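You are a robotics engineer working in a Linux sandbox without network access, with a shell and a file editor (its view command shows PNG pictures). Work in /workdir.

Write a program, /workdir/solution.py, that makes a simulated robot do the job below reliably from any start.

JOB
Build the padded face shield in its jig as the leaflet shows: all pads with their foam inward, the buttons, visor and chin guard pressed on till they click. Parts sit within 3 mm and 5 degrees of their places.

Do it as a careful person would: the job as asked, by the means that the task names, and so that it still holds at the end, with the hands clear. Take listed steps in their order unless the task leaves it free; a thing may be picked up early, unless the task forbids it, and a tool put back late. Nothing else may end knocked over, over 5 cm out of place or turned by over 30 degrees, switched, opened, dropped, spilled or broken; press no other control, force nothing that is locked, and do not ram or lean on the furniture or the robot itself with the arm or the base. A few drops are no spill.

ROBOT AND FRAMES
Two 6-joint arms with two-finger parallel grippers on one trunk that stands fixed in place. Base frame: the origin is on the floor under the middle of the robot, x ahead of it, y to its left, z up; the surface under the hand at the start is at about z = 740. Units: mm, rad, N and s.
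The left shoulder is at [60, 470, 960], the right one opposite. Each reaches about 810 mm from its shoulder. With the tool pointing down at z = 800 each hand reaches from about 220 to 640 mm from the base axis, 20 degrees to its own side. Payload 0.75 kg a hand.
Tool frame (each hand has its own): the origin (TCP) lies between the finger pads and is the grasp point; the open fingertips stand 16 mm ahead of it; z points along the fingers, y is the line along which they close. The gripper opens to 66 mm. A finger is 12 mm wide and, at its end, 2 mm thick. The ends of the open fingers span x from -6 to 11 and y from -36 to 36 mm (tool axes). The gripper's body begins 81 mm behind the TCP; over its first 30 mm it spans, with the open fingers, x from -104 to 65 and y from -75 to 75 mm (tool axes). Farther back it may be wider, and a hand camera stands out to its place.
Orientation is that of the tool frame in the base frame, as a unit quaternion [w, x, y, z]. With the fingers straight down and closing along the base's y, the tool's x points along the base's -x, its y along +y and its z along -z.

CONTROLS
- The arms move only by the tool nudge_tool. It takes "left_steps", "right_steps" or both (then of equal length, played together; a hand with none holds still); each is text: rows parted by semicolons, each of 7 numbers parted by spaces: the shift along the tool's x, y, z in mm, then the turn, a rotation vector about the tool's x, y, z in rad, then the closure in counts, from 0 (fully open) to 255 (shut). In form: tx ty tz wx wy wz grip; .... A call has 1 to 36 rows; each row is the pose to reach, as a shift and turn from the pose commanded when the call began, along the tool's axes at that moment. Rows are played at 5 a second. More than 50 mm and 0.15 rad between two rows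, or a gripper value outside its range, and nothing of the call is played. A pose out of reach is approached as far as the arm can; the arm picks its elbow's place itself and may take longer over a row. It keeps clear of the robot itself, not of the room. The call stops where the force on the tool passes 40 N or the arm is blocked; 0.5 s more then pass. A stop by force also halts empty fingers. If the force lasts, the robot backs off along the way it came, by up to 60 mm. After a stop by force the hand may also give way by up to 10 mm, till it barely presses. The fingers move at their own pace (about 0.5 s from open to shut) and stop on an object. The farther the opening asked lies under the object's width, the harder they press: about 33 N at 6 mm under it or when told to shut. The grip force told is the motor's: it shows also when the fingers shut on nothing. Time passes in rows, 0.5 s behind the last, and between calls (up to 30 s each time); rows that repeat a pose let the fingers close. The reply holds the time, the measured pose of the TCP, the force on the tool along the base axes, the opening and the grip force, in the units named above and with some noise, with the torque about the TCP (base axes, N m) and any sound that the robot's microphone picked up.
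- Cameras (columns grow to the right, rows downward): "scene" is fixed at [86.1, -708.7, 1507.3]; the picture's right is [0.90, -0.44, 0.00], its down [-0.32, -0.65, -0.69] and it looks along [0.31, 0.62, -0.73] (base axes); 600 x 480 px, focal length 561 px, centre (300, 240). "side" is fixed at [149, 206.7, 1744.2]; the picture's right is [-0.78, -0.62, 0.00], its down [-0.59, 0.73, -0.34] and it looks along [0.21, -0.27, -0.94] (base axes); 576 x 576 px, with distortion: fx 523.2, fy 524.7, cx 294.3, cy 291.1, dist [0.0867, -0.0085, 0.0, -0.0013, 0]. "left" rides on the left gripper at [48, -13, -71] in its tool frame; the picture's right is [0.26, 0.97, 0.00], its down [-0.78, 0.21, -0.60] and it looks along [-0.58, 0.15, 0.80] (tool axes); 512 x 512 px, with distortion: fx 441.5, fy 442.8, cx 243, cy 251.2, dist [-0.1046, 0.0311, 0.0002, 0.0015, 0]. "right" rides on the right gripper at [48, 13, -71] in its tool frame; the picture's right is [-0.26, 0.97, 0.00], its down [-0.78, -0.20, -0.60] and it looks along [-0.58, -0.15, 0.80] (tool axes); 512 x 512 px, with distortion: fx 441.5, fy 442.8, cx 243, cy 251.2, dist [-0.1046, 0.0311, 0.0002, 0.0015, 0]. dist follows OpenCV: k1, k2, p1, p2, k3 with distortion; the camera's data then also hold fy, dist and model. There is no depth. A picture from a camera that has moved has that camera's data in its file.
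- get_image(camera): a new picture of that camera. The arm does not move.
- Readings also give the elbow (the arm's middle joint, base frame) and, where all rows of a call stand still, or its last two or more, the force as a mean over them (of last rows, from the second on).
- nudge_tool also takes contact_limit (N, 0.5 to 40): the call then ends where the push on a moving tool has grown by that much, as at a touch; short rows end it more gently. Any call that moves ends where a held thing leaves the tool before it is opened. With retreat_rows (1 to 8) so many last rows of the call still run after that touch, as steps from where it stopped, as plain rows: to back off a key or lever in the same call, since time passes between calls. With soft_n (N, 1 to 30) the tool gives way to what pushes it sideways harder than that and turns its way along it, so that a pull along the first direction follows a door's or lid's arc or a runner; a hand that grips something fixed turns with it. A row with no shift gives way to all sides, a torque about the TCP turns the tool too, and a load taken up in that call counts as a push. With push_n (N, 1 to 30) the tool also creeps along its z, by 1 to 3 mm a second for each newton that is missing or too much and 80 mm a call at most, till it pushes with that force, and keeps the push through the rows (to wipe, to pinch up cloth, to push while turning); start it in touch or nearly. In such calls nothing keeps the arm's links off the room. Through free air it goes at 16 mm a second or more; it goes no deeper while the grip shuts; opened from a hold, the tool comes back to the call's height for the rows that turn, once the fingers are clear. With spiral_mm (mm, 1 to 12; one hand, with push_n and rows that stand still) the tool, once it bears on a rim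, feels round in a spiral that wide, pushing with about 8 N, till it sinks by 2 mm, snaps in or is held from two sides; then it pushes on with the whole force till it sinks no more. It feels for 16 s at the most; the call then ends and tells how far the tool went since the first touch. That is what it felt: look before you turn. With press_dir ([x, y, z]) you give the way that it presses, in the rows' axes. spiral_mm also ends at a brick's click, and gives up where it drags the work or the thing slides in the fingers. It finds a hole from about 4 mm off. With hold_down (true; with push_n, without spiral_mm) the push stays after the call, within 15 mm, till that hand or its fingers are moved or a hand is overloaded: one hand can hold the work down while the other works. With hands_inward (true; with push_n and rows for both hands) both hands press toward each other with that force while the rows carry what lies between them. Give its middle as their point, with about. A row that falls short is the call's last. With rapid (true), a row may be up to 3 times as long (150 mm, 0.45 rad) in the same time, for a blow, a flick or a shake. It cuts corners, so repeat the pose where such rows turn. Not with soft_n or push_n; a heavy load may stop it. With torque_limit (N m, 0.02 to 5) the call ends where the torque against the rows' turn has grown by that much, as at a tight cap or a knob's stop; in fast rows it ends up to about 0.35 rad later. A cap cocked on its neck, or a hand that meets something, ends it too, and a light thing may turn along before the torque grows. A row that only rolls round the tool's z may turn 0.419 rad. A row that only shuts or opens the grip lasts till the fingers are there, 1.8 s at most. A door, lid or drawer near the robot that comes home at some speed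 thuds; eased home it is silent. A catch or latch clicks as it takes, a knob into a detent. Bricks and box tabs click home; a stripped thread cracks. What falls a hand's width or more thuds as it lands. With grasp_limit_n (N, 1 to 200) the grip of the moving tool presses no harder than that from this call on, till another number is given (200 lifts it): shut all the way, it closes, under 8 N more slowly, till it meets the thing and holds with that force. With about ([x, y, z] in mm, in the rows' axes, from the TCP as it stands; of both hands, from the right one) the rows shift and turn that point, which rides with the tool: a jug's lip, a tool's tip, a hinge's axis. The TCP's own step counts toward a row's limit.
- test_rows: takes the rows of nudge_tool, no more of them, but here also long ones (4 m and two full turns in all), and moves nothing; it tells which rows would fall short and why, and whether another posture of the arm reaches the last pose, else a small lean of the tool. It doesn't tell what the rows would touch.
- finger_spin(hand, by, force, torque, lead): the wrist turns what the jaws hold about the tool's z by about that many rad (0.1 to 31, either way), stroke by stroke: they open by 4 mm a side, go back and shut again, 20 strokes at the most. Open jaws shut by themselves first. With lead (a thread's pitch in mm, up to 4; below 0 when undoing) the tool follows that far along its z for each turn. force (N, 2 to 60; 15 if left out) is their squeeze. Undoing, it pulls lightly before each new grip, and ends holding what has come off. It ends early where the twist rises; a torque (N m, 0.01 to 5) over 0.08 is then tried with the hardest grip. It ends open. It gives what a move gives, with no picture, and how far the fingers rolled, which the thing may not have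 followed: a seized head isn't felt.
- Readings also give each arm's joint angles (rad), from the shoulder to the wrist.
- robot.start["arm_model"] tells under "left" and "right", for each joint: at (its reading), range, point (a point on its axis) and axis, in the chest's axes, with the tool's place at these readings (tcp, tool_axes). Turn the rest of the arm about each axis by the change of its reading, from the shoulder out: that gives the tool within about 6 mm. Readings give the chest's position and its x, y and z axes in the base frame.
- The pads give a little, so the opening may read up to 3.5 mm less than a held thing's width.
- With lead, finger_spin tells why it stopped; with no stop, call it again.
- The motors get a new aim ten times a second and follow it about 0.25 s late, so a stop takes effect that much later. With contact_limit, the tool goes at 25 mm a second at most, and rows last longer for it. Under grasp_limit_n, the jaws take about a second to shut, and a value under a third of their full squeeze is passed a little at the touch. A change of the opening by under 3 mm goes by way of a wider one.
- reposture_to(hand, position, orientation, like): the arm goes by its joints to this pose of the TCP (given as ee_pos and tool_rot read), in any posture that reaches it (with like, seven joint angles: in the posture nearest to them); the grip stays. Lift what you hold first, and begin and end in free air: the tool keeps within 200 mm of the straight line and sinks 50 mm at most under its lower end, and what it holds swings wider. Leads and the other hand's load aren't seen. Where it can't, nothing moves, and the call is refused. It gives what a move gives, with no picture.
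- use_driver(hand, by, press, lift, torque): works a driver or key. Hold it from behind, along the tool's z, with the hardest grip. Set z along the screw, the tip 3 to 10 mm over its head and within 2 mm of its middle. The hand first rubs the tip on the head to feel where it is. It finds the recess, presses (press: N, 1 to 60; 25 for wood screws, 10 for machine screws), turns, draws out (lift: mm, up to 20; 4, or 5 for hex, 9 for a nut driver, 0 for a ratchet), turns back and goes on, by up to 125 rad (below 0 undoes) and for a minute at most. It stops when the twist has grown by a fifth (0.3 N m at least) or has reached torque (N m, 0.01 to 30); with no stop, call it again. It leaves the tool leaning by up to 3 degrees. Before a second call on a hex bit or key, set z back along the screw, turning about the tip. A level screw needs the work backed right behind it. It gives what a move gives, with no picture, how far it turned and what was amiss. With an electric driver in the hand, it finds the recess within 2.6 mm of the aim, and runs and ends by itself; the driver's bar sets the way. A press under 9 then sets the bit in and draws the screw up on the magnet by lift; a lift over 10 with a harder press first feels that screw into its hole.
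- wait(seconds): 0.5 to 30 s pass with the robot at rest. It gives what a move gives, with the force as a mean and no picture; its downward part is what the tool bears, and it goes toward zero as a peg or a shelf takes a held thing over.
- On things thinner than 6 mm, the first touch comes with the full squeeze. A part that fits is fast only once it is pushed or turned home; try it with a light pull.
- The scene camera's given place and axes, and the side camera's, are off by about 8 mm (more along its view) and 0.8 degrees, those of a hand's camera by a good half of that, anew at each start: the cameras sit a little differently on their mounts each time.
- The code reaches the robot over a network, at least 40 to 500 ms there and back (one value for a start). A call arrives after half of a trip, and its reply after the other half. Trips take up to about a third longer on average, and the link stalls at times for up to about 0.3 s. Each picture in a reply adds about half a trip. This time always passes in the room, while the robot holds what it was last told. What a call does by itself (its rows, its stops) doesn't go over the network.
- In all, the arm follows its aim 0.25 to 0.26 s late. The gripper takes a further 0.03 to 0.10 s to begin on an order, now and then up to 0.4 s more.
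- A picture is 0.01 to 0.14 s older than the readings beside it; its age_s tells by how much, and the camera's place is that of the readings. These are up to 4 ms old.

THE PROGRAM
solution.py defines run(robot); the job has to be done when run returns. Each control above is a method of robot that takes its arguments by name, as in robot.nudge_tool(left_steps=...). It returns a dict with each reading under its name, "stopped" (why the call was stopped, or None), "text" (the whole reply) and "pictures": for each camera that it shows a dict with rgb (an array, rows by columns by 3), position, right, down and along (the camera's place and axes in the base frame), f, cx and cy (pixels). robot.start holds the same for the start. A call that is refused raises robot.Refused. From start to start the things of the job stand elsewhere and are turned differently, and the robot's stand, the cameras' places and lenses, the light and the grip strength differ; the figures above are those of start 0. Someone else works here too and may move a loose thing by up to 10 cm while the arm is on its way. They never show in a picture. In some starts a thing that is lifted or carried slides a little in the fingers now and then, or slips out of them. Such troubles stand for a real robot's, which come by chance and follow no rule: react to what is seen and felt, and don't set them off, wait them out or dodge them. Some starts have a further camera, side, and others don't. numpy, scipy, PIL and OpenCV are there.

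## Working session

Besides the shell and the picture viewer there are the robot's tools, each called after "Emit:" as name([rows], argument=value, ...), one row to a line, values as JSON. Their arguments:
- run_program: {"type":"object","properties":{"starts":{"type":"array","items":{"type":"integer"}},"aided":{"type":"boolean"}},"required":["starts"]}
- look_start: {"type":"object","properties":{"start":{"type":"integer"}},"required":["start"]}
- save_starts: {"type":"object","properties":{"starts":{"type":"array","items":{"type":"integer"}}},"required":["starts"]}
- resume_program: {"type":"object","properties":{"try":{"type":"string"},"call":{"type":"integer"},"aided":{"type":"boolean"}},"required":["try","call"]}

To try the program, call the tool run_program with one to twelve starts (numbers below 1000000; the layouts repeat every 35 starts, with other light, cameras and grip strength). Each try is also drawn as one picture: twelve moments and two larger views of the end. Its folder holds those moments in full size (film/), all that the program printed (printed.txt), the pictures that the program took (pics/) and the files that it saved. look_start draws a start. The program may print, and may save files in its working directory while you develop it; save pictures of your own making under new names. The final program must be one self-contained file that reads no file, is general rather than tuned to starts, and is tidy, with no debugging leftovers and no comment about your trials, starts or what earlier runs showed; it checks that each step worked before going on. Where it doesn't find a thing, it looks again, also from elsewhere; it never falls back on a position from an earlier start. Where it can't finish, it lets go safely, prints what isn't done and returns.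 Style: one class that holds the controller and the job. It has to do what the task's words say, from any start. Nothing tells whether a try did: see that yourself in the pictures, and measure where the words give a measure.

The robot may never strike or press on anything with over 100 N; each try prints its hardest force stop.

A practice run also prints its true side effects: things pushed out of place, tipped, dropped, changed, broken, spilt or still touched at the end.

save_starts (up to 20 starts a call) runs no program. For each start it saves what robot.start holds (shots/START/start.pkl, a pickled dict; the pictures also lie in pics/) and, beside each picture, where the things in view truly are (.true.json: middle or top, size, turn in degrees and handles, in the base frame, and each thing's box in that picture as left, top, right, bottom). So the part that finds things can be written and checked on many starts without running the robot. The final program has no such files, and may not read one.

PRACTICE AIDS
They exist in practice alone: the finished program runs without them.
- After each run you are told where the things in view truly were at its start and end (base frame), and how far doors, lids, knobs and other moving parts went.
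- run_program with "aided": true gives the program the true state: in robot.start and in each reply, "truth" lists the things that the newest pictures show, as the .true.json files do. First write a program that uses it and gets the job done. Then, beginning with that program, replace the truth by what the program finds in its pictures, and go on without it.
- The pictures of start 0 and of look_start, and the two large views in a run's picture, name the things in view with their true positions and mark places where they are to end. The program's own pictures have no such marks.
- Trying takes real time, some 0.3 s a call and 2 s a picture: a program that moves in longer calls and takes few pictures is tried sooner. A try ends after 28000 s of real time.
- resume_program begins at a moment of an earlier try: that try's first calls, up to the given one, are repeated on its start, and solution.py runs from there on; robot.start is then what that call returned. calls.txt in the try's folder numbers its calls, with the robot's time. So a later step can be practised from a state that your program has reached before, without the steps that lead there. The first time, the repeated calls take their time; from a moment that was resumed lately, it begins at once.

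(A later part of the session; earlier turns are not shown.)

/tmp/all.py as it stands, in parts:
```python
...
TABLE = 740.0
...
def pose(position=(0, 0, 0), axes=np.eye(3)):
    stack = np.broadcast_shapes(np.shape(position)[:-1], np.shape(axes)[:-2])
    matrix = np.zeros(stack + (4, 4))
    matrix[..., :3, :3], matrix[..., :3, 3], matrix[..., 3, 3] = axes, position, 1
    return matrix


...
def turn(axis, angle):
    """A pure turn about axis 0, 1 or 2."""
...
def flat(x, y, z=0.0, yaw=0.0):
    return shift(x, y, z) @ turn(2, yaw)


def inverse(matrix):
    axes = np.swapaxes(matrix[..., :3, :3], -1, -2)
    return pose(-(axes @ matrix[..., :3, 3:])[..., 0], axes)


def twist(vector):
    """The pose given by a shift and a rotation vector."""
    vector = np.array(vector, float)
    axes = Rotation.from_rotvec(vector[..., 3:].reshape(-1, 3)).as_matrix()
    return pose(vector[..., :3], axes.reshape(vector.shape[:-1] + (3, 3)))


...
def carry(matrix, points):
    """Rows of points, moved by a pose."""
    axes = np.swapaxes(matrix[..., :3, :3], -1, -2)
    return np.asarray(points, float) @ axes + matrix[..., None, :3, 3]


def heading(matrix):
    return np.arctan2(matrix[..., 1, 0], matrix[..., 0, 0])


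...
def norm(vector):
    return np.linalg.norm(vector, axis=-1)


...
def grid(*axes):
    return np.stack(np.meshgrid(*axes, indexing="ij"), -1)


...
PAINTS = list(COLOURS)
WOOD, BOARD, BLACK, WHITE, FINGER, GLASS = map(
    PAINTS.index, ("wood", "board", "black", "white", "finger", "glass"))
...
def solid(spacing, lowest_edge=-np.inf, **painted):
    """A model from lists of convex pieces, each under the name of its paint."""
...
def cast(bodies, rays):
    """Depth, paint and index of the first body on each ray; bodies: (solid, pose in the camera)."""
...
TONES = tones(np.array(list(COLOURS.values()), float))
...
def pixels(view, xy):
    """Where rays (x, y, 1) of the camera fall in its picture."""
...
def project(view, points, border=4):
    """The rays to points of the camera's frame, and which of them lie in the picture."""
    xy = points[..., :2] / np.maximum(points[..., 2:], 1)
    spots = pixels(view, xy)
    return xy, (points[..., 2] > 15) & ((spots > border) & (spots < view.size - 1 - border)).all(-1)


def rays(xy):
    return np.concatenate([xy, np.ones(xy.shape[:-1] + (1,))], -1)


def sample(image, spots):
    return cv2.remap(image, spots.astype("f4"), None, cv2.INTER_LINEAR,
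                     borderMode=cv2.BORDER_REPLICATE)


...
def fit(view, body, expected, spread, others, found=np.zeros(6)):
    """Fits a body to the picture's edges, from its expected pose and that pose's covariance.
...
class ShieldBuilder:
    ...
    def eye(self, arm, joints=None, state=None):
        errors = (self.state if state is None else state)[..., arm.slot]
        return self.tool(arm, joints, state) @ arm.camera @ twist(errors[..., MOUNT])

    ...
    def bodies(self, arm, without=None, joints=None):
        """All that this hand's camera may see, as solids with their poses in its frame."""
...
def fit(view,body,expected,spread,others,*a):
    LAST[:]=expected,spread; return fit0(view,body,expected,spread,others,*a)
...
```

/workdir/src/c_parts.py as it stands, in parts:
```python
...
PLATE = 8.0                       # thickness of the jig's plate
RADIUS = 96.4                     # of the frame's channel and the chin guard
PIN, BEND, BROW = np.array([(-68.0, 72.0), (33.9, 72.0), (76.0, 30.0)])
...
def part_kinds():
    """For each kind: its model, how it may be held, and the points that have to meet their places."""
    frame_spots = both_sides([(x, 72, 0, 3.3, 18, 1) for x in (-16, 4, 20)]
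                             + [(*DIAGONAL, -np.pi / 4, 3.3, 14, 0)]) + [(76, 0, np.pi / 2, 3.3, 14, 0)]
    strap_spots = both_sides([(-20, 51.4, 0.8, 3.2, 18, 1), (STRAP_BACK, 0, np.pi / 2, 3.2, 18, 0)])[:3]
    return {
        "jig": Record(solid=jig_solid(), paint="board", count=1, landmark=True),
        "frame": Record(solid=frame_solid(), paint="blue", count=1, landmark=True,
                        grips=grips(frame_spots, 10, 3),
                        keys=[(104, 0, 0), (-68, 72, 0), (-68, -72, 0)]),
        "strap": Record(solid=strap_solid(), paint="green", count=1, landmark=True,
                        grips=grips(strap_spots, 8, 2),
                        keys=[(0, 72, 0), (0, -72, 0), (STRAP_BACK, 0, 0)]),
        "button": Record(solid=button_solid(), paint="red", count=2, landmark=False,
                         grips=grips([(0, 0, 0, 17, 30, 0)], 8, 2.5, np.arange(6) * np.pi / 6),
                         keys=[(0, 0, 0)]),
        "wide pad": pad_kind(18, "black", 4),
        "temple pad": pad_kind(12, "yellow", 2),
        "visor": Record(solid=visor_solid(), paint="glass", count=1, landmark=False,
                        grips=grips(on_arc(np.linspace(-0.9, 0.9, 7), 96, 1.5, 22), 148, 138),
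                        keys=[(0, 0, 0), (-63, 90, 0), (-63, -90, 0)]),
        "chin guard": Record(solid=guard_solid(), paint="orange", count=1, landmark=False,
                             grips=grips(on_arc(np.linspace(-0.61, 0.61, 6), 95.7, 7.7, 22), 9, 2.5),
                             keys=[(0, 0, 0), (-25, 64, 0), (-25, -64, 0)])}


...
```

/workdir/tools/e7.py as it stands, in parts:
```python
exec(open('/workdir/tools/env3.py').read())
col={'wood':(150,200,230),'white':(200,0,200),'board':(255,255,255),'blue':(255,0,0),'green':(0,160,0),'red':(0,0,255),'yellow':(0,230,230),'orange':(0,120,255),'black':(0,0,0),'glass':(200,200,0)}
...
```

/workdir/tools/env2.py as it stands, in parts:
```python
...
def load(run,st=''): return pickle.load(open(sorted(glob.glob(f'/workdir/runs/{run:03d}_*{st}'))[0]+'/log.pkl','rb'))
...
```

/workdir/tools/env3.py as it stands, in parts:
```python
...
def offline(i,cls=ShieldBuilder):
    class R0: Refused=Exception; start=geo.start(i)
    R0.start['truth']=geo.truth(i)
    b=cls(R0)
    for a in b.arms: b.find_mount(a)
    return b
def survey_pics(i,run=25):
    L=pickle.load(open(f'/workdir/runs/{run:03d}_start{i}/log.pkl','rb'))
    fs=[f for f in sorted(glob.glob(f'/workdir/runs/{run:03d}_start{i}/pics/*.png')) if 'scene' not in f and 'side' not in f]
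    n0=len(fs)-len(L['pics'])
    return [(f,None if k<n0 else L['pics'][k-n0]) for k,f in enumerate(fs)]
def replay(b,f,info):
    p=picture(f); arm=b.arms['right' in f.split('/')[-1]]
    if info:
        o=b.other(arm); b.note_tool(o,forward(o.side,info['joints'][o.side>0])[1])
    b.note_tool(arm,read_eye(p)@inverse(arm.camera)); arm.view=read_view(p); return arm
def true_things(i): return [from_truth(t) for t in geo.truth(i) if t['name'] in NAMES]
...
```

View /workdir/v/a.png

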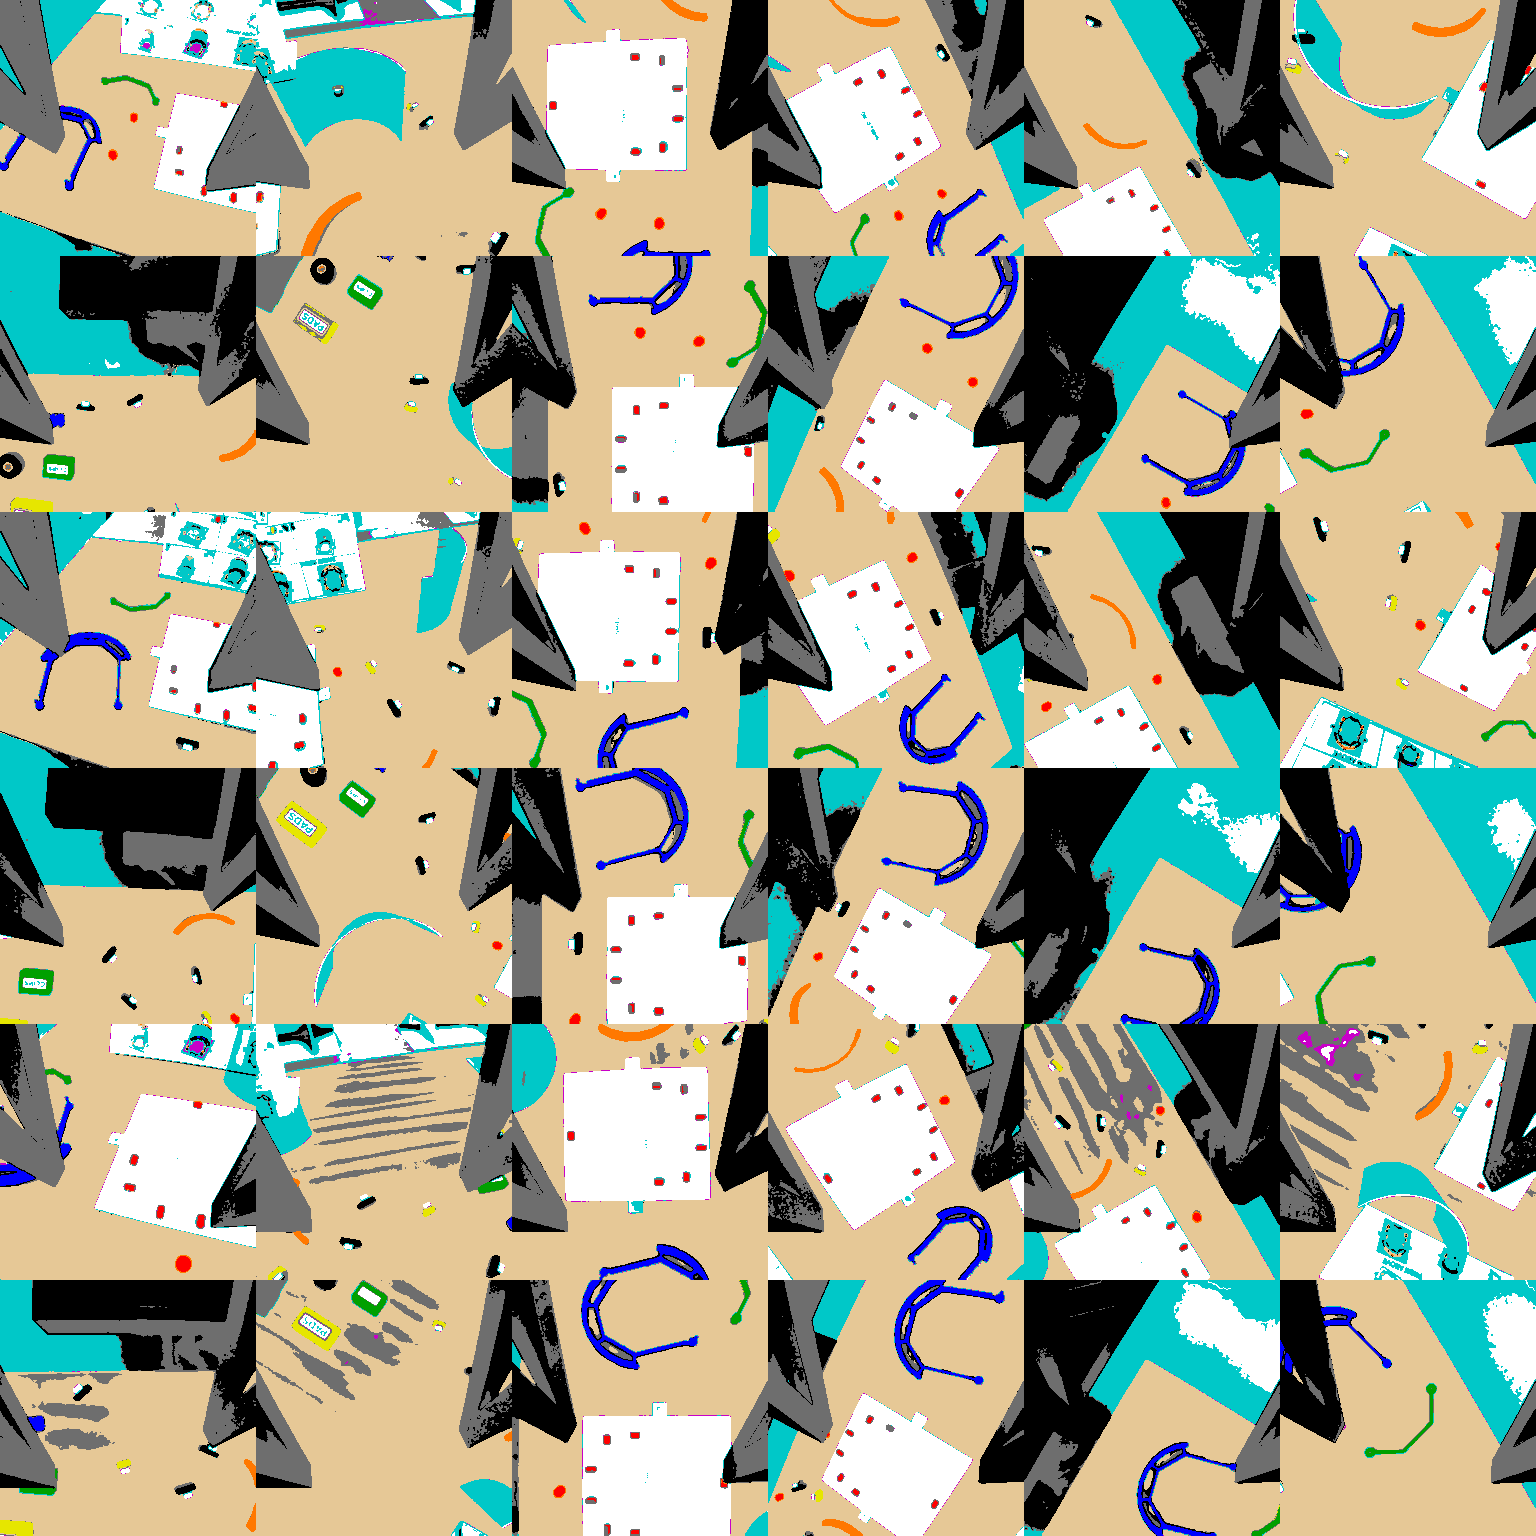

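```bash
cd /workdir; cat > src/f_find.py <<'E'
# ---------------------------------------------------------------- finding things in pictures

# The tones in which each paint may show, less the tone of the table's wood.
TONE_RANGES = {"wood": ((-0.25, -0.3, -0.2), (0.15, 0.2, 0.15)),
               "board": ((-0.3, 0.14, -0.01), (-0.07, 0.5, 0.3)),
               "blue": ((-3, 0.5, -1), (0.3, 2, 0)),
               "green": ((-3, -1.5, -0.5), (-0.22, 0.14, 0.02)),
               "red": ((0.3, -0.6, -0.7), (2, 0.45, -0.03)),
               "yellow": ((-0.2, -2.5, -0.25), (0.15, -0.28, 0.15)),
               "orange": ((0.15, -2.5, -0.4), (0.62, 0.15, 0)),
               "black": ((-0.35, 0, -0.7), (0.1, 0.5, -0.17)),
               "white": ((-0.3, 0.1, -0.05), (-0.06, 0.5, 0.3)),
               "glass": ((-0.28, -0.05, -0.16), (-0.07, 0.35, -0.01))}
PITCH, SIDE = 0.0045, 300         # a chart is a picture drawn anew on a square grid of rays


def chart_rays(low=(0, 0), high=(SIDE, SIDE)):
    return rays((grid(*map(np.arange, low, high)) - SIDE / 2) * PITCH)


def chart_cells(points):
    """Where points of the camera's frame fall in its chart."""
    return np.round(points[..., :2] / np.maximum(points[..., 2:], 30) / PITCH + SIDE / 2).astype(int)


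def widened(mask, cells):
    return cv2.dilate(mask.astype("u1"), np.ones((2 * cells + 1,) * 2, "u1")) > 0


def draw(bodies, low=(0, 0), high=(SIDE, SIDE)):
    """The paint and the index of the body that should show in each cell of a part of the chart."""
    ways = chart_rays(low, high)
    return [found.reshape(ways.shape[:2]) for found in cast(bodies, ways.reshape(-1, 3))[1:]]


def read_chart(view, bodies):
    """Where each paint may show, which cells the robot hides, and what the known bodies explain."""
    xy, inside = project(view, 100 * chart_rays())
    seen = sample(view.tones, pixels(view, xy))
    woody = inside & (abs(seen - TONES[WOOD]) < (0.17, 0.28, 0.25)).all(-1)
    seen = seen - (np.median(seen[woody], 0) if woody.any() else TONES[WOOD])
    expected, owner = draw(bodies)
    clear = inside & ~widened(expected == FINGER, 3)
    shows = {PAINTS.index(paint): clear & ((seen > low) & (seen < high)).all(-1)
             for paint, (low, high) in TONE_RANGES.items()}
    shows[WOOD] &= ~(shows[GLASS] | shows[BOARD] | shows[BLACK])
    return Record(shows=shows, clear=clear, expected=expected, owner=owner,
                  explained=shows[WOOD] | clear & widened(expected > 0, 4))


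def on_level(eye, cells, height):
    """Where the rays through cells of the chart meet a level."""
    ways = rays((np.array(cells) - SIDE / 2) * PITCH) @ eye[:3, :3].T
    return eye[:3, 3] + ways * (height - eye[2, 3]) / np.minimum(ways[..., 2:], -0.1)


def match(evidence, body, eye, place):
    """Shifts a resting body to where it agrees best with the evidence for its paints."""
    seen = inverse(eye) @ place
    corners = chart_cells(carry(seen, body.hull.corners))
    low, high = corners.min(0), corners.max(0) + 1
    paints, reach = draw([(body, seen)], low, high)[0], (high - low).max() // 2
    size, middle = (high - low + 2 * reach)[::-1], (low + high - 1)[::-1] / 2
    scores = sum(cv2.matchTemplate(cv2.getRectSubPix(evidence[paint], size.tolist(), middle.tolist()),
                                   (paints == paint).astype("f4"), cv2.TM_CCORR)
                 / np.sqrt((paints == paint).sum() + 1) for paint in set(body.paints))
    moved = np.array(np.unravel_index(scores.argmax(), scores.shape)) - reach
    ends = on_level(eye, middle[::-1] + np.outer((0, 1), moved), carry(place, body.middles)[:, 2].mean())
    return scores.max(), pose(ends[1] - ends[0]) @ place


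def best_match(evidence, body, eye, middle):
    """The pose of a body that rests near this point and agrees best with the evidence."""
    centre = pose(body.middles.mean(0) * (1, 1, 0))
    places = flat(*middle, TABLE, np.arange(18) * np.pi / 9) @ inverse(centre)
    for kept, angle in ((4, 0.12), (2, 0.04), (1, 0)):
        best = sorted((match(evidence, body, eye, place) for place in places), key=lambda m: -m[0])
        places = [place @ centre @ turn(2, change) @ inverse(centre)
                  for _, place in best[:kept] for change in (-angle, 0, angle)]
    return places[0]


def sightings(view, chart, kind, eye, others):
    """The poses at which the picture shows things of this kind that were not expected."""
    body, paint = kind.solid, PAINTS.index(kind.paint)
    counts = {p: chart.clear & ~widened(chart.expected == p, 3) for p in set(body.paints)}
    evidence = {p: (counts[p] * (2 * chart.shows[p] - 1)).astype("f4") for p in counts}
    blobs = (evidence[paint] > 0).astype("u1")
    _, labels, stats, middles = cv2.connectedComponentsWithStats(cv2.medianBlur(blobs, 3))
    for label in np.argsort(-stats[1:, cv2.CC_STAT_AREA]) + 1:
        middle = on_level(eye, middles[label, ::-1], TABLE + body.middles[:, 2].mean())
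        area = stats[label, cv2.CC_STAT_AREA] * (norm(middle - eye[:3, 3]) * PITCH) ** 2
        if not (0.3 < area / kind.area < 3 and in_zone(middle)):
            continue
        place = best_match(evidence, body, eye, middle[:2])
        found = fit(view, body, inverse(eye) @ place, SEARCH, others)
        if not (found and found.good):
            continue
        place = place @ twist(found.twist)
        shown = draw([(body, inverse(eye) @ place)])[0]
        own, whole = shown == paint, widened(shown > 0, 2)
        ring = widened(whole, 4) & ~whole & chart.clear
        checks = (found.share, chart.clear[own].mean(), chart.shows[paint][own & chart.clear].mean(),
                  whole[labels == label].mean(), chart.explained[ring].mean())
        yield place, checks, area / kind.area


def in_zone(points):
    return (abs(points[..., :2] - (500, -60)) < (330, 600)).all(-1)


SEARCH = np.diag(np.square((3, 3, 3, 0.04, 0.04, 0.06)))

E
cat > tools/e8.py <<'E'
exec(open('/workdir/tools/env3.py').read())
AREA={'jig':45000,'frame':3500,'strap':1100,'button':280,'wide pad':480,'temple pad':320,'visor':14000,'chin guard':1400}
out=[]
for i in map(int,sys.argv[1:]):
    b=offline(i); T=true_things(i); t0=time.time()
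    for k,v in b.kinds.items(): v.area=AREA[k]
    for f,info in survey_pics(i):
        arm=replay(b,f,info); bodies=b.bodies(arm); chart=read_chart(arm.view,bodies)
        for name,kind in b.kinds.items():
            for place,checks,ar in sightings(arm.view,chart,kind,b.eye(arm),bodies):
                c=kind.solid.middles.mean(0)
                e=min([(norm(carry(P,[c])[0,:2]-carry(place,[c])[0,:2]),np.degrees(heading(inverse(P)@place))) for n,P in T if n==name] or [(0,np.degrees(heading(place)))])
                out.append((i,f[-13:-4],name,e,checks,ar,place))
    print(i,time.time()-t0)
pickle.dump(out,open('/tmp/e8_%s.pkl'%sys.argv[1],'wb'))
E
export OMP_NUM_THREADS=1 OPENBLAS_NUM_THREADS=1; (python3 tools/e8.py 0 1 3 4 6 7 & python3 tools/e8.py 10 13 21 30 31 32; wait) 2>&1 | tail -20
cat > tools/e9.py <<'E'
import pickle,numpy as np
np.set_printoptions(precision=2,suppress=True,linewidth=200)
O=pickle.load(open('/tmp/e8_0.pkl','rb'))+pickle.load(open('/tmp/e8_10.pkl','rb'))
for name in dict.fromkeys(o[2] for o in O):
    S=[o for o in O if o[2]==name]; ok=lambda o:o[3][0]<45 and (abs(o[3][1])<14 or name=='button')
    G=np.array([(*o[4],o[5],o[3][0],abs(o[3][1])) for o in S if ok(o)]); print('==',name,len(G),'starts',len({o[0] for o in S if ok(o)})); print(np.nanpercentile(G,[0,10,50,100],axis=0))
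    for o in S:
        if not ok(o): print('   bad',o[0],o[1],np.array(o[3]),np.array(o[4]),round(o[5],2),o[6][:2,3])
E
python3 tools/e9.py | cut -c1-150 | head -150
```

```text
0 32.39276742935181
1 27.349842071533203
3 31.466212034225464
4 31.711840391159058
6 24.78068208694458
7 24.672802925109863
10 35.795419216156006
13 36.92540502548218
21 31.690011501312256
30 28.25002408027649
31 32.33074879646301
32 16.01192617416382
== jig 82 starts 12
[[0.74 0.38 0.89 0.97 0.84 0.31 0.   0.06]
 [0.89 0.53 0.95 0.98 0.91 0.48 0.   0.33]
 [0.95 0.84 0.98 0.99 0.94 0.97 0.   1.2 ]
 [1.   1.   1.   1.   1.   1.26 0.   7.  ]]
   bad 1 007_right [  0.   177.12] [0.62 0.96 0.96 0.   0.96] 0.34 [401.4   95.26]
   bad 32 000_right [  0.  -89.4] [0.62 0.53 0.94 0.97 0.9 ] 0.36 [432.83  70.63]
== frame 57 starts 12
[[ 0.91  0.17  0.79  1.    0.89  0.31  1.37  0.03]
 [ 0.95  0.46  0.82  1.    0.91  0.43  4.77  0.19]
 [ 0.99  0.75  0.88  1.    0.96  1.06 10.21  1.32]
 [ 1.    1.    0.95  1.    1.    2.35 24.68  2.57]]
   bad 4 /000_left [ 73.78 -91.94] [0.74 0.15 0.83 1.   0.72] 0.3 [404.07 358.99]
   bad 7 /000_left [ 19.46 -42.68] [1.   0.47 0.92 1.   0.92] 0.47 [361.26 325.  ]
   bad 7 010_right [ 87.74 -12.5 ] [0.86 0.52 1.   1.   0.97] 1.2 [348.2  413.09]
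   bad 30 007_right [54.1  1.9] [0.8  0.39 0.81 1.   1.  ] 0.37 [420.77 241.02]
   bad 32 /000_left [47.34 -4.04] [0.98 0.75 0.88 1.   0.98] 0.94 [391.72 425.32]
   bad 32 /029_left [47.68 -3.64] [0.96 0.94 0.87 1.   0.93] 1.52 [378.09 450.01]
== strap 51 starts 12
[[ 0.56  0.29  0.74  0.97  0.93  0.36  1.34  0.01]
 [ 0.83  0.46  0.89  1.    1.    0.63  4.19  0.18]
 [ 0.98  0.75  0.96  1.    1.    1.29 11.45  0.98]
 [ 1.    1.    1.    1.    1.    2.3  43.8   4.41]]
   bad 3 000_right [848.9   29.07] [0.61 0.26 0.75 1.   1.  ] 0.42 [ 448.41 -582.83]
   bad 3 /030_left [44.02 91.19] [0.93 0.53 0.92 0.94 0.92] 0.9 [683.32 203.22]
   bad 30 015_right [129.65   3.59] [0.75 0.52 0.73 1.   1.  ] 0.71 [588.05 162.44]
   bad 30 018_right [987.58   5.8 ] [0.59 0.15 0.87 0.4  0.63] 0.65 [ 395.32 -673.02]
   bad 32 /000_left [47.76 -2.51] [0.94 0.77 0.97 1.   1.  ] 1.0 [547.29 334.35]
   bad 32 /027_left [ 27.14 -94.62] [0.97 0.65 0.99 1.   1.  ] 0.76 [444.12 309.05]
== button 107 starts 12
[[  0.96   0.26   0.8    1.     0.89   0.39   2.09   9.12]
 [  1.     0.81   0.88   1.     1.     0.91   4.8   21.3 ]
 [  1.     1.     0.96   1.     1.     1.16  13.97  77.94]
 [  1.     1.     1.     1.     1.     2.34  43.41 179.94]]
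   bad 0 /000_left [181.34 157.55] [0.56 1.   0.39 1.   0.  ] 0.51 [374.54  58.97]
   bad 0 007_right [204.9 150.6] [0.56 1.   0.54 1.   0.  ] 0.58 [422.56  55.1 ]
   bad 0 007_right [ 95.97 150.84] [0.6  1.   0.44 1.   0.  ] 0.41 [386.72 -95.28]
   bad 0 010_right [ 93.46 150.99] [0.69 1.   0.51 1.   0.  ] 0.51 [384.34 -97.57]
   bad 0 010_right [204.85 172.93] [0.66 1.   0.49 1.   0.  ] 0.49 [420.75  56.5 ]
   bad 0 012_right [ 75.19 150.99] [0.58 1.   0.42 1.   0.21] 0.57 [346.37 -51.16]
   bad 0 /027_left [168.62 160.1 ] [0.61 1.   0.44 1.   0.  ] 0.44 [368.24  47.81]
   bad 1 007_right [84.78 73.05] [0.64 1.   0.43 1.   0.  ] 0.65 [366.89 178.82]
   bad 1 007_right [ 88.28 173.79] [0.59 1.   0.44 1.   0.06] 0.5 [317.22  26.94]
   bad 1 007_right [ 97.04 173.96] [0.61 1.   0.37 1.   0.  ] 0.35 [360.28  14.63]
   bad 1 /025_left [264.82 173.81] [0.68 1.   0.41 1.   0.12] 0.46 [523.84  77.74]
   bad 1 /025_left [  78.58 -172.27] [0.72 1.   0.41 1.   0.08] 0.42 [335.36   9.5 ]
   bad 3 /000_left [224.56 -44.33] [0.62 1.   0.42 1.   0.34] 0.45 [615.36  -5.62]
   bad 3 007_right [ 128.73 -121.88] [0.72 1.   0.46 1.   0.  ] 0.47 [470.64  59.91]
   bad 3 007_right [ 128.11 -120.16] [0.65 1.   0.43 1.   0.14] 0.4 [401.56   7.22]
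   bad 3 007_right [ 95.97 -44.05] [0.64 1.   0.41 1.   0.  ] 0.37 [466.5  -88.85]
   bad 3 010_right [ 124.11 -131.2 ] [0.61 1.   0.49 1.   0.  ] 0.52 [470.54  68.91]
   bad 3 010_right [115.4  -43.86] [0.77 1.   0.47 1.   0.  ] 0.41 [426.02 -81.41]
   bad 3 010_right [ 92.33 -44.09] [0.62 1.   0.42 1.   0.  ] 0.39 [469.55 -92.09]
   bad 3 /025_left [ 123.79 -140.19] [0.62 1.   0.42 1.   0.  ] 0.38 [468.93  66.63]
   bad 3 /028_left [  87.47 -140.14] [0.72 1.   0.4  1.   0.  ] 0.37 [421.7   65.01]
   bad 4 007_right [164.01 -46.18] [0.62 1.   0.54 1.   0.  ] 0.52 [473.37  -0.43]
   bad 4 007_right [181.34 -26.11] [0.56 1.   0.43 1.   0.13] 0.44 [404.97  55.99]
   bad 4 010_right [310.13 -46.13] [0.61 1.   0.43 1.   0.  ] 0.59 [477.68 167.36]
   bad 4 010_right [167.2  -46.14] [0.71 1.   0.42 1.   0.  ] 0.4 [474.71   2.63]
   bad 4 /024_left [307.36 -46.05] [0.59 1.   0.5  1.   0.  ] 0.61 [479.85 163.53]
   bad 4 /024_left [184.57 -46.32] [0.57 1.   0.45 1.   0.13] 0.42 [406.46  58.9 ]
   bad 4 /024_left [233.61 -37.13] [0.62 1.   0.41 1.   0.15] 0.43 [407.83 108.87]
   bad 4 /027_left [287.82 -46.07] [0.56 1.   0.47 1.   0.  ] 0.5 [435.47 158.03]
   bad 4 /027_left [304.29 -46.17] [0.63 1.   0.43 1.   0.  ] 0.47 [478.83 160.6 ]
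   bad 6 006_right [ 237.96 -106.1 ] [0.56 1.   0.46 1.   0.12] 0.53 [569.75 -79.1 ]
   bad 6 009_right [ 84.51 -71.42] [0.58 1.   0.52 1.   0.  ] 0.59 [ 379.64 -154.94]
   bad 6 009_right [ 235.66 -123.88] [0.59 1.   0.46 1.   0.08] 0.48 [563.53 -82.56]
   bad 6 009_right [  92.4  -106.17] [0.56 1.   0.47 1.   0.  ] 0.49 [379.24 -13.58]
   bad 6 009_right [  91.44 -126.15] [0.58 1.   0.47 1.   0.  ] 0.42 [422.55  -7.75]
   bad 6 011_right [ 95.71 -71.07] [0.58 1.   0.42 1.   0.19] 0.55 [353.01 -66.04]
   bad 6 011_right [ 63.83 -71.33] [0.69 1.   0.42 1.   0.2 ] 0.47 [ 353.38 -114.91]
   bad 6 011_right [ 81.06 -31.24] [0.59 1.   0.39 1.   0.  ] 0.42 [ 375.49 -159.07]
   bad 6 011_right [128.8  -71.21] [0.56 1.   0.36 1.   0.  ] 0.39 [ 422.47 -167.38]
   bad 6 014_right [ 77.65 -51.36] [0.57 1.   0.47 1.   0.09] 0.68 [ 372.7  -155.15]
   bad 6 /027_left [115.98 -57.46] [0.57 1.   0.39 1.   0.  ] 0.49 [ 411.53 -133.23]
   bad 6 /027_left [  64.06 -126.26] [0.57 1.   0.38 1.   0.  ] 0.36 [373.    16.47]
   bad 7 007_right [124.98  50.06] [0.76 1.   0.51 1.   0.  ] 0.58 [407.35  79.84]
   bad 7 010_right [45.52 89.97] [1.   1.   0.98 1.   1.  ] 1.75 [513.26 181.22]
   bad 7 010_right [ 70.88 127.98] [1. 1. 1. 1. 1.] 1.53 [257.31 -60.33]
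   bad 7 010_right [ 67.99 118.93] [0.65 1.   0.51 1.   0.  ] 0.55 [340.89 -50.45]
   bad 7 012_right [ 47.66 118.79] [1.   1.   0.99 1.   0.96] 1.41 [287.07 -66.98]
   bad 7 015_right [105.5   49.71] [0.74 1.   0.46 1.   0.23] 0.74 [596.86  64.87]
   bad 7 /026_left [149.21  49.73] [0.58 1.   0.46 1.   0.  ] 0.42 [390.51  60.13]
   bad 7 /026_left [ 95.19 141.08] [0.56 1.   0.36 1.   0.07] 0.38 [362.46 -31.98]
   bad 7 /028_left [147.13  52.17] [0.59 1.   0.42 1.   0.  ] 0.42 [388.54  67.96]
   bad 10 /000_left [215.31  88.93] [0.6  1.   0.41 1.   0.42] 0.54 [615.45 -82.58]
   bad 10 007_right [137.2   -4.63] [0.56 1.   0.41 1.   0.  ] 0.36 [460.83  -3.89]
   bad 10 010_right [278.21  -8.91] [0.81 1.   0.45 1.   0.  ] 0.46 [ 415.11 -146.45]
   bad 10 010_right [128.86  13.08] [0.56 1.   0.43 1.   0.  ] 0.43 [456.53   3.86]
   bad 10 012_right [247.08  -9.16] [0.58 1.   0.33 1.   0.19] 0.37 [ 388.33 -111.35]
   bad 10 /025_left [211.85  48.96] [0.62 0.81 0.59 1.   0.33] 0.74 [623.44 -75.44]
   bad 10 /025_left [279.55  69.  ] [0.55 1.   0.43 1.   0.  ] 0.61 [ 476.76 -155.  ]
   bad 10 /028_left [279.45  48.79] [0.59 1.   0.36 1.   0.  ] 0.51 [ 477.05 -154.93]
   bad 13 007_right [  97.38 -144.12] [0.58 1.   0.44 1.   0.12] 0.43 [408.48 -95.89]
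   bad 13 007_right [ 215.04 -144.15] [0.58 1.   0.42 1.   0.  ] 0.36 [478.23   0.25]
   bad 13 010_right [  97.15 -144.38] [0.77 1.   0.48 1.   0.  ] 0.48 [ 433.33 -149.77]
   bad 13 010_right [102.85 -40.06] [0.56 1.   0.42 1.   0.  ] 0.46 [ 477.02 -154.8 ]
   bad 13 010_right [ 211.57 -144.11] [0.69 1.   0.45 1.   0.  ] 0.44 [479.43  -5.54]
   bad 13 010_right [ 181.79 -144.21] [0.57 1.   0.44 1.   0.  ] 0.42 [437.84 -10.72]
   bad 13 /024_left [ 214.5  -139.53] [0.56 1.   0.4  1.   0.  ] 0.37 [468.28   7.63]
   bad 13 /024_left [ 128.87 -144.22] [0.6  1.   0.39 1.   0.11] 0.38 [398.57 -48.86]
   bad 13 /027_left [100.1  -39.98] [0.6  1.   0.37 1.   0.  ] 0.5 [ 469.2  -169.83]
   bad 21 007_right [172.78  76.64] [0.68 0.68 0.72 1.   0.  ] 0.75 [482.43 194.05]
   bad 21 007_right [162.73 106.17] [0.64 1.   0.44 1.   0.18] 0.56 [411.08 124.19]
   bad 21 007_right [199.39 149.93] [0.64 1.   0.48 1.   0.  ] 0.47 [485.64  17.52]
   bad 21 007_right [ 209.35 -160.71] [0.7  1.   0.45 1.   0.19] 0.46 [412.72  71.91]
   bad 21 009_right [196.8  149.84] [0.59 1.   0.4  1.   0.  ] 0.41 [487.55  13.52]
   bad 21 009_right [175.59  66.  ] [1.   0.32 0.85 1.   0.  ] 0.4 [485.4  194.23]
   bad 21 /024_left [170.82  88.1 ] [0.64 1.   0.47 1.   0.  ] 0.56 [469.21 172.61]
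   bad 21 /024_left [166.83  56.99] [0.6  1.   0.43 1.   0.12] 0.49 [398.36 112.18]
   bad 21 /024_left [215.69  56.67] [0.58 1.   0.46 1.   0.1 ] 0.44 [400.5   59.74]
   bad 21 /024_left [188.78 149.99] [0.59 1.   0.5  1.   0.  ] 0.42 [473.04  11.99]
   bad 21 /027_left [171.61  56.77] [0.59 1.   0.51 1.   0.  ] 0.56 [466.58 167.14]
   bad 21 /027_left [139.01  57.14] [0.85 1.   0.51 1.   0.  ] 0.52 [419.98 161.49]
   bad 30 007_right [ 46.88 -98.41] [1.  1.  0.9 1.  1. ] 1.09 [370.89  88.89]
   bad 30 007_right [ 258.84 -174.2 ] [0.56 1.   0.36 1.   0.  ] 0.33 [ 441.56 -121.13]
   bad 30 010_right [ 68.47 -98.17] [1.   1.   0.79 1.   1.  ] 0.91 [372.87  67.09]
   bad 30 010_right [259.37 178.66] [0.58 1.   0.39 1.   0.  ] 0.35 [ 395.47 -130.46]
   bad 30 013_right [ 259.91 -114.2 ] [0.67 1.   0.34 1.   0.  ] 0.35 [ 391.86 -131.04]
   bad 30 018_right [ 55.51 178.88] [1.   1.   0.84 1.   1.  ] 0.99 [ 437.32 -420.3 ]
   bad 30 /025_left [256.55 -98.04] [0.59 1.   0.46 1.   0.16] 0.55 [565.12 -18.77]
   bad 30 /025_left [ 80.74 -71.26] [0.58 1.   0.49 1.   0.  ] 0.45 [380.14  56.09]
   bad 30 /025_left [172.52 -98.04] [0.6  1.   0.43 1.   0.11] 0.45 [350.34 -38.35]
   bad 30 /028_left [ 78.54 -98.11] [0.73 1.   0.46 1.   0.  ] 0.44 [375.48  57.15]
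   bad 31 007_right [267.33  74.74] [0.56 1.   0.41 1.   0.17] 0.45 [570.1  -71.06]
   bad 31 007_right [111.42 130.92] [0.58 1.   0.39 1.   0.  ] 0.36 [382.63  -5.12]
   bad 31 010_right [261.99  74.79] [0.58 1.   0.39 1.   0.07] 0.46 [564.87 -72.66]
   bad 31 010_right [102.08  74.76] [0.65 1.   0.41 1.   0.  ] 0.44 [ 380.84 -148.96]
   bad 31 010_right [144.51  74.91] [0.58 1.   0.41 1.   0.  ] 0.39 [419.97   1.88]
   bad 31 012_right [98.09 74.79] [0.63 1.   0.36 1.   0.  ] 0.38 [ 370.61 -154.04]
   bad 31 012_right [54.72 74.68] [0.69 1.   0.33 1.   0.18] 0.37 [ 348.81 -112.97]
   bad 31 /024_left [112.02  81.64] [0.62 1.   0.49 1.   0.  ] 0.49 [384.82  -6.54]
   bad 31 /027_left [146.36  74.7 ] [0.59 1.   0.43 1.   0.  ] 0.55 [ 427.21 -160.35]
   bad 32 /000_left [127.76  77.8 ] [0.61 0.76 0.5  1.   0.  ] 0.72 [342.83  19.54]
   bad 32 /000_left [263.99  57.84] [0.6  1.   0.36 1.   0.  ] 0.44 [353.85 161.13]
   bad 32 009_right [114.79  73.94] [0.63 1.   0.43 1.   0.  ] 0.48 [320.63  -5.86]
   bad 32 009_right [242.74  57.9 ] [0.62 1.   0.41 1.   0.02] 0.5 [364.15 140.87]
   bad 32 012_right [153.2   58.08] [0.62 1.   0.35 1.   0.2 ] 0.55 [301.75  27.64]
   bad 32 /024_left [185.19  -7.4 ] [0.61 1.   0.39 1.   0.07] 0.41 [549.27  86.58]
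   bad 32 /027_left [49.95 57.79] [1.   1.   0.79 1.   1.  ] 0.85 [411.92 -59.14]
   bad 32 /029_left [292.48 -21.25] [0.6  1.   0.31 1.   0.  ] 0.34 [391.44 195.62]
   bad 32 /031_left [487.66 -21.06] [0.95 1.   0.92 1.   0.  ] 1.32 [795.44 285.58]
== wide pad 176 starts 12
[[ 0.62  0.31  0.51  1.    0.69  0.33  0.4   0.04]
 [ 0.81  0.79  0.67  1.    0.91  0.64  4.57  0.26]
 [ 0.97  1.    0.8   1.    1.    0.86 13.85  1.38]
 [ 1.    1.    0.99  1.    1.    1.75 43.79  8.85]]
   bad 0 014_right [222.7  -73.99] [0.56 1.   0.58 1.   0.03] 0.7 [675.38 -63.19]
   bad 0 /029_left [429.91 -18.72] [0.79 1.   0.24 0.77 0.7 ] 0.79 [262.72 200.23]
   bad 0 /029_left [453.3  -47.52] [0.8  1.   0.2  0.62 0.83] 0.38 [419.53 261.94]
```

```bash
cd /workdir; python3 - <<'E'
import pickle,numpy as np
np.set_printoptions(precision=2,suppress=True,linewidth=200)
O=pickle.load(open('/tmp/e8_0.pkl','rb'))+pickle.load(open('/tmp/e8_10.pkl','rb'))
for name in ('wide pad','temple pad','visor','chin guard'):
    S=[o for o in O if o[2]==name]; ok=lambda o:o[3][0]<75 and (abs(o[3][1])<14 or name=='button')
    G=np.array([(*o[4],o[5],o[3][0],abs(o[3][1])) for o in S if ok(o)]); print('==',name,len(G),'starts',len({o[0] for o in S if ok(o)})); print(np.nanpercentile(G,[0,10,50,100],axis=0))
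    for o in S:
        if not ok(o) and o[4][0]>0.7 and o[4][1]>0.6 and o[4][4]>0.5: print('   bad',o[0],o[1],np.array(o[3]),np.array(o[4]),round(o[5],2),o[6][:2,3])
L=pickle.load(open('/workdir/runs/024_start2/log.pkl','rb'))['log']
print([ (round(o['left_finger_gap'],1),round(o['right_finger_gap'],1)) for k,kw,o in L if 'left_finger_gap' in o][::3])
print({o['stopped'] for k,kw,o in L})
E
grep -h "#[0-9]* nudge_tool [^N]" runs/*/printed.txt | cut -c1-200 | sed 's/#[0-9]*//' | sort | uniq -c | head
```

```text
== wide pad 190 starts 12
[[ 0.61  0.31  0.51  1.    0.69  0.33  0.4   0.04]
 [ 0.8   0.79  0.66  1.    0.9   0.64  4.69  0.28]
 [ 0.97  1.    0.8   1.    1.    0.85 14.52  1.44]
 [ 1.    1.    0.99  1.    1.    1.75 74.93  8.85]]
   bad 0 /029_left [429.91 -18.72] [0.79 1.   0.24 0.77 0.7 ] 0.79 [262.72 200.23]
   bad 0 /029_left [453.3  -47.52] [0.8  1.   0.2  0.62 0.83] 0.38 [419.53 261.94]
   bad 4 /000_left [113.67 162.99] [0.73 0.61 0.71 0.3  0.74] 2.04 [257.84  96.42]
   bad 7 007_right [  8.86 108.57] [0.86 1.   0.75 1.   1.  ] 0.71 [ 459.55 -164.7 ]
   bad 7 010_right [ 11.94 109.94] [1.   1.   0.89 1.   1.  ] 0.83 [ 468.37 -154.7 ]
   bad 7 010_right [82.07 -7.05] [0.75 0.75 0.91 1.   1.  ] 0.79 [251.41 103.44]
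   bad 7 012_right [ 19.   105.78] [0.85 1.   0.65 1.   1.  ] 0.7 [ 472.65 -166.46]
   bad 10 /000_left [343.35 113.89] [0.81 1.   0.27 1.   0.6 ] 0.36 [471.81 180.11]
   bad 13 /000_left [201.16 139.74] [0.73 1.   0.2  0.73 0.61] 0.39 [478.43 107.9 ]
   bad 13 /000_left [201.12 -40.59] [0.75 1.   0.14 0.06 0.67] 0.3 [465.53 119.78]
   bad 13 /027_left [224.63 143.25] [0.85 1.   0.1  0.6  0.68] 0.62 [507.78 111.84]
   bad 13 /029_left [308.03  67.16] [0.82 1.   0.31 0.   0.52] 0.37 [454.15 247.42]
   bad 13 /029_left [308.11  67.47] [0.82 1.   0.32 0.   0.52] 0.39 [454.05 247.65]
   bad 13 /029_left [307.92  66.63] [0.8  1.   0.32 0.   0.51] 0.31 [455.39 246.78]
   bad 21 /000_left [391.53  35.68] [0.82 1.   0.1  0.78 0.62] 0.52 [514.28 332.19]
   bad 21 /000_left [ 378.39 -144.44] [0.8  1.   0.12 0.   0.73] 0.32 [517.4  314.73]
   bad 30 000_right [97.33  2.53] [0.75 1.   0.55 1.   0.95] 0.46 [ 676.88 -441.09]
   bad 31 010_right [397.96  69.19] [0.73 1.   0.29 0.86 0.55] 0.41 [334.34 164.67]
   bad 32 /029_left [168.53  59.54] [0.91 1.   0.26 0.67 0.58] 0.42 [270.77 439.01]
== temple pad 99 starts 12
[[ 0.58  0.37  0.65  0.87  0.94  0.6   1.37  0.01]
 [ 0.76  0.82  0.86  1.    0.99  0.77  6.81  0.38]
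 [ 0.95  1.    0.96  1.    1.    1.25 17.39  1.76]
 [ 1.    1.    1.    1.    1.    2.48 74.75 10.84]]
== visor 21 starts 11
[[ 0.73  0.56  0.74  0.9   0.74  0.32  3.28  0.14]
 [ 0.8   0.59  0.89  0.93  0.79  0.43  4.22  0.54]
 [ 0.97  0.81  0.95  1.    0.99  0.71 11.12  1.88]
 [ 1.    1.    0.99  1.    1.    2.07 57.57 12.98]]
   bad 21 000_right [70.34 35.81] [0.73 0.93 0.93 1.   1.  ] 1.37 [ 621.27 -157.01]
   bad 31 007_right [15.37 14.56] [0.9  0.72 0.98 1.   1.  ] 0.65 [ 605.91 -214.5 ]
   bad 32 007_right [ 33.47 -27.83] [0.99 0.66 1.   1.   1.  ] 0.64 [ 623.19 -194.79]
== chin guard 34 starts 12
[[ 0.57  0.24  0.67  0.73  0.06  0.31  4.36  0.  ]
 [ 0.75  0.4   0.79  0.92  0.9   0.69  6.75  0.38]
 [ 0.93  0.81  1.    1.    1.    1.47 18.09  1.62]
 [ 1.    1.    1.    1.    1.    2.34 66.19  9.87]]
[(66.1, 65.5), (66.1, 65.5), (66.1, 65.5), (66.1, 65.5), (66.1, 22.3), (66.1, 22.3), (66.1, 0.3), (66.1, 0.3), (66.1, 0.3), (66.1, 0.3), (66.1, 0.3), (66.1, 0.3), (66.1, 0.3), (66.1, 0.3), (66.1, 8.4), (66.1, 22.6), (66.1, 22.6), (66.1, 6.7), (66.1, 6.7), (66.1, 6.7), (66.1, 6.7), (66.1, 6.7), (66.1, 6.7), (66.1, 6.7), (66.1, 6.7)]
{None}
```

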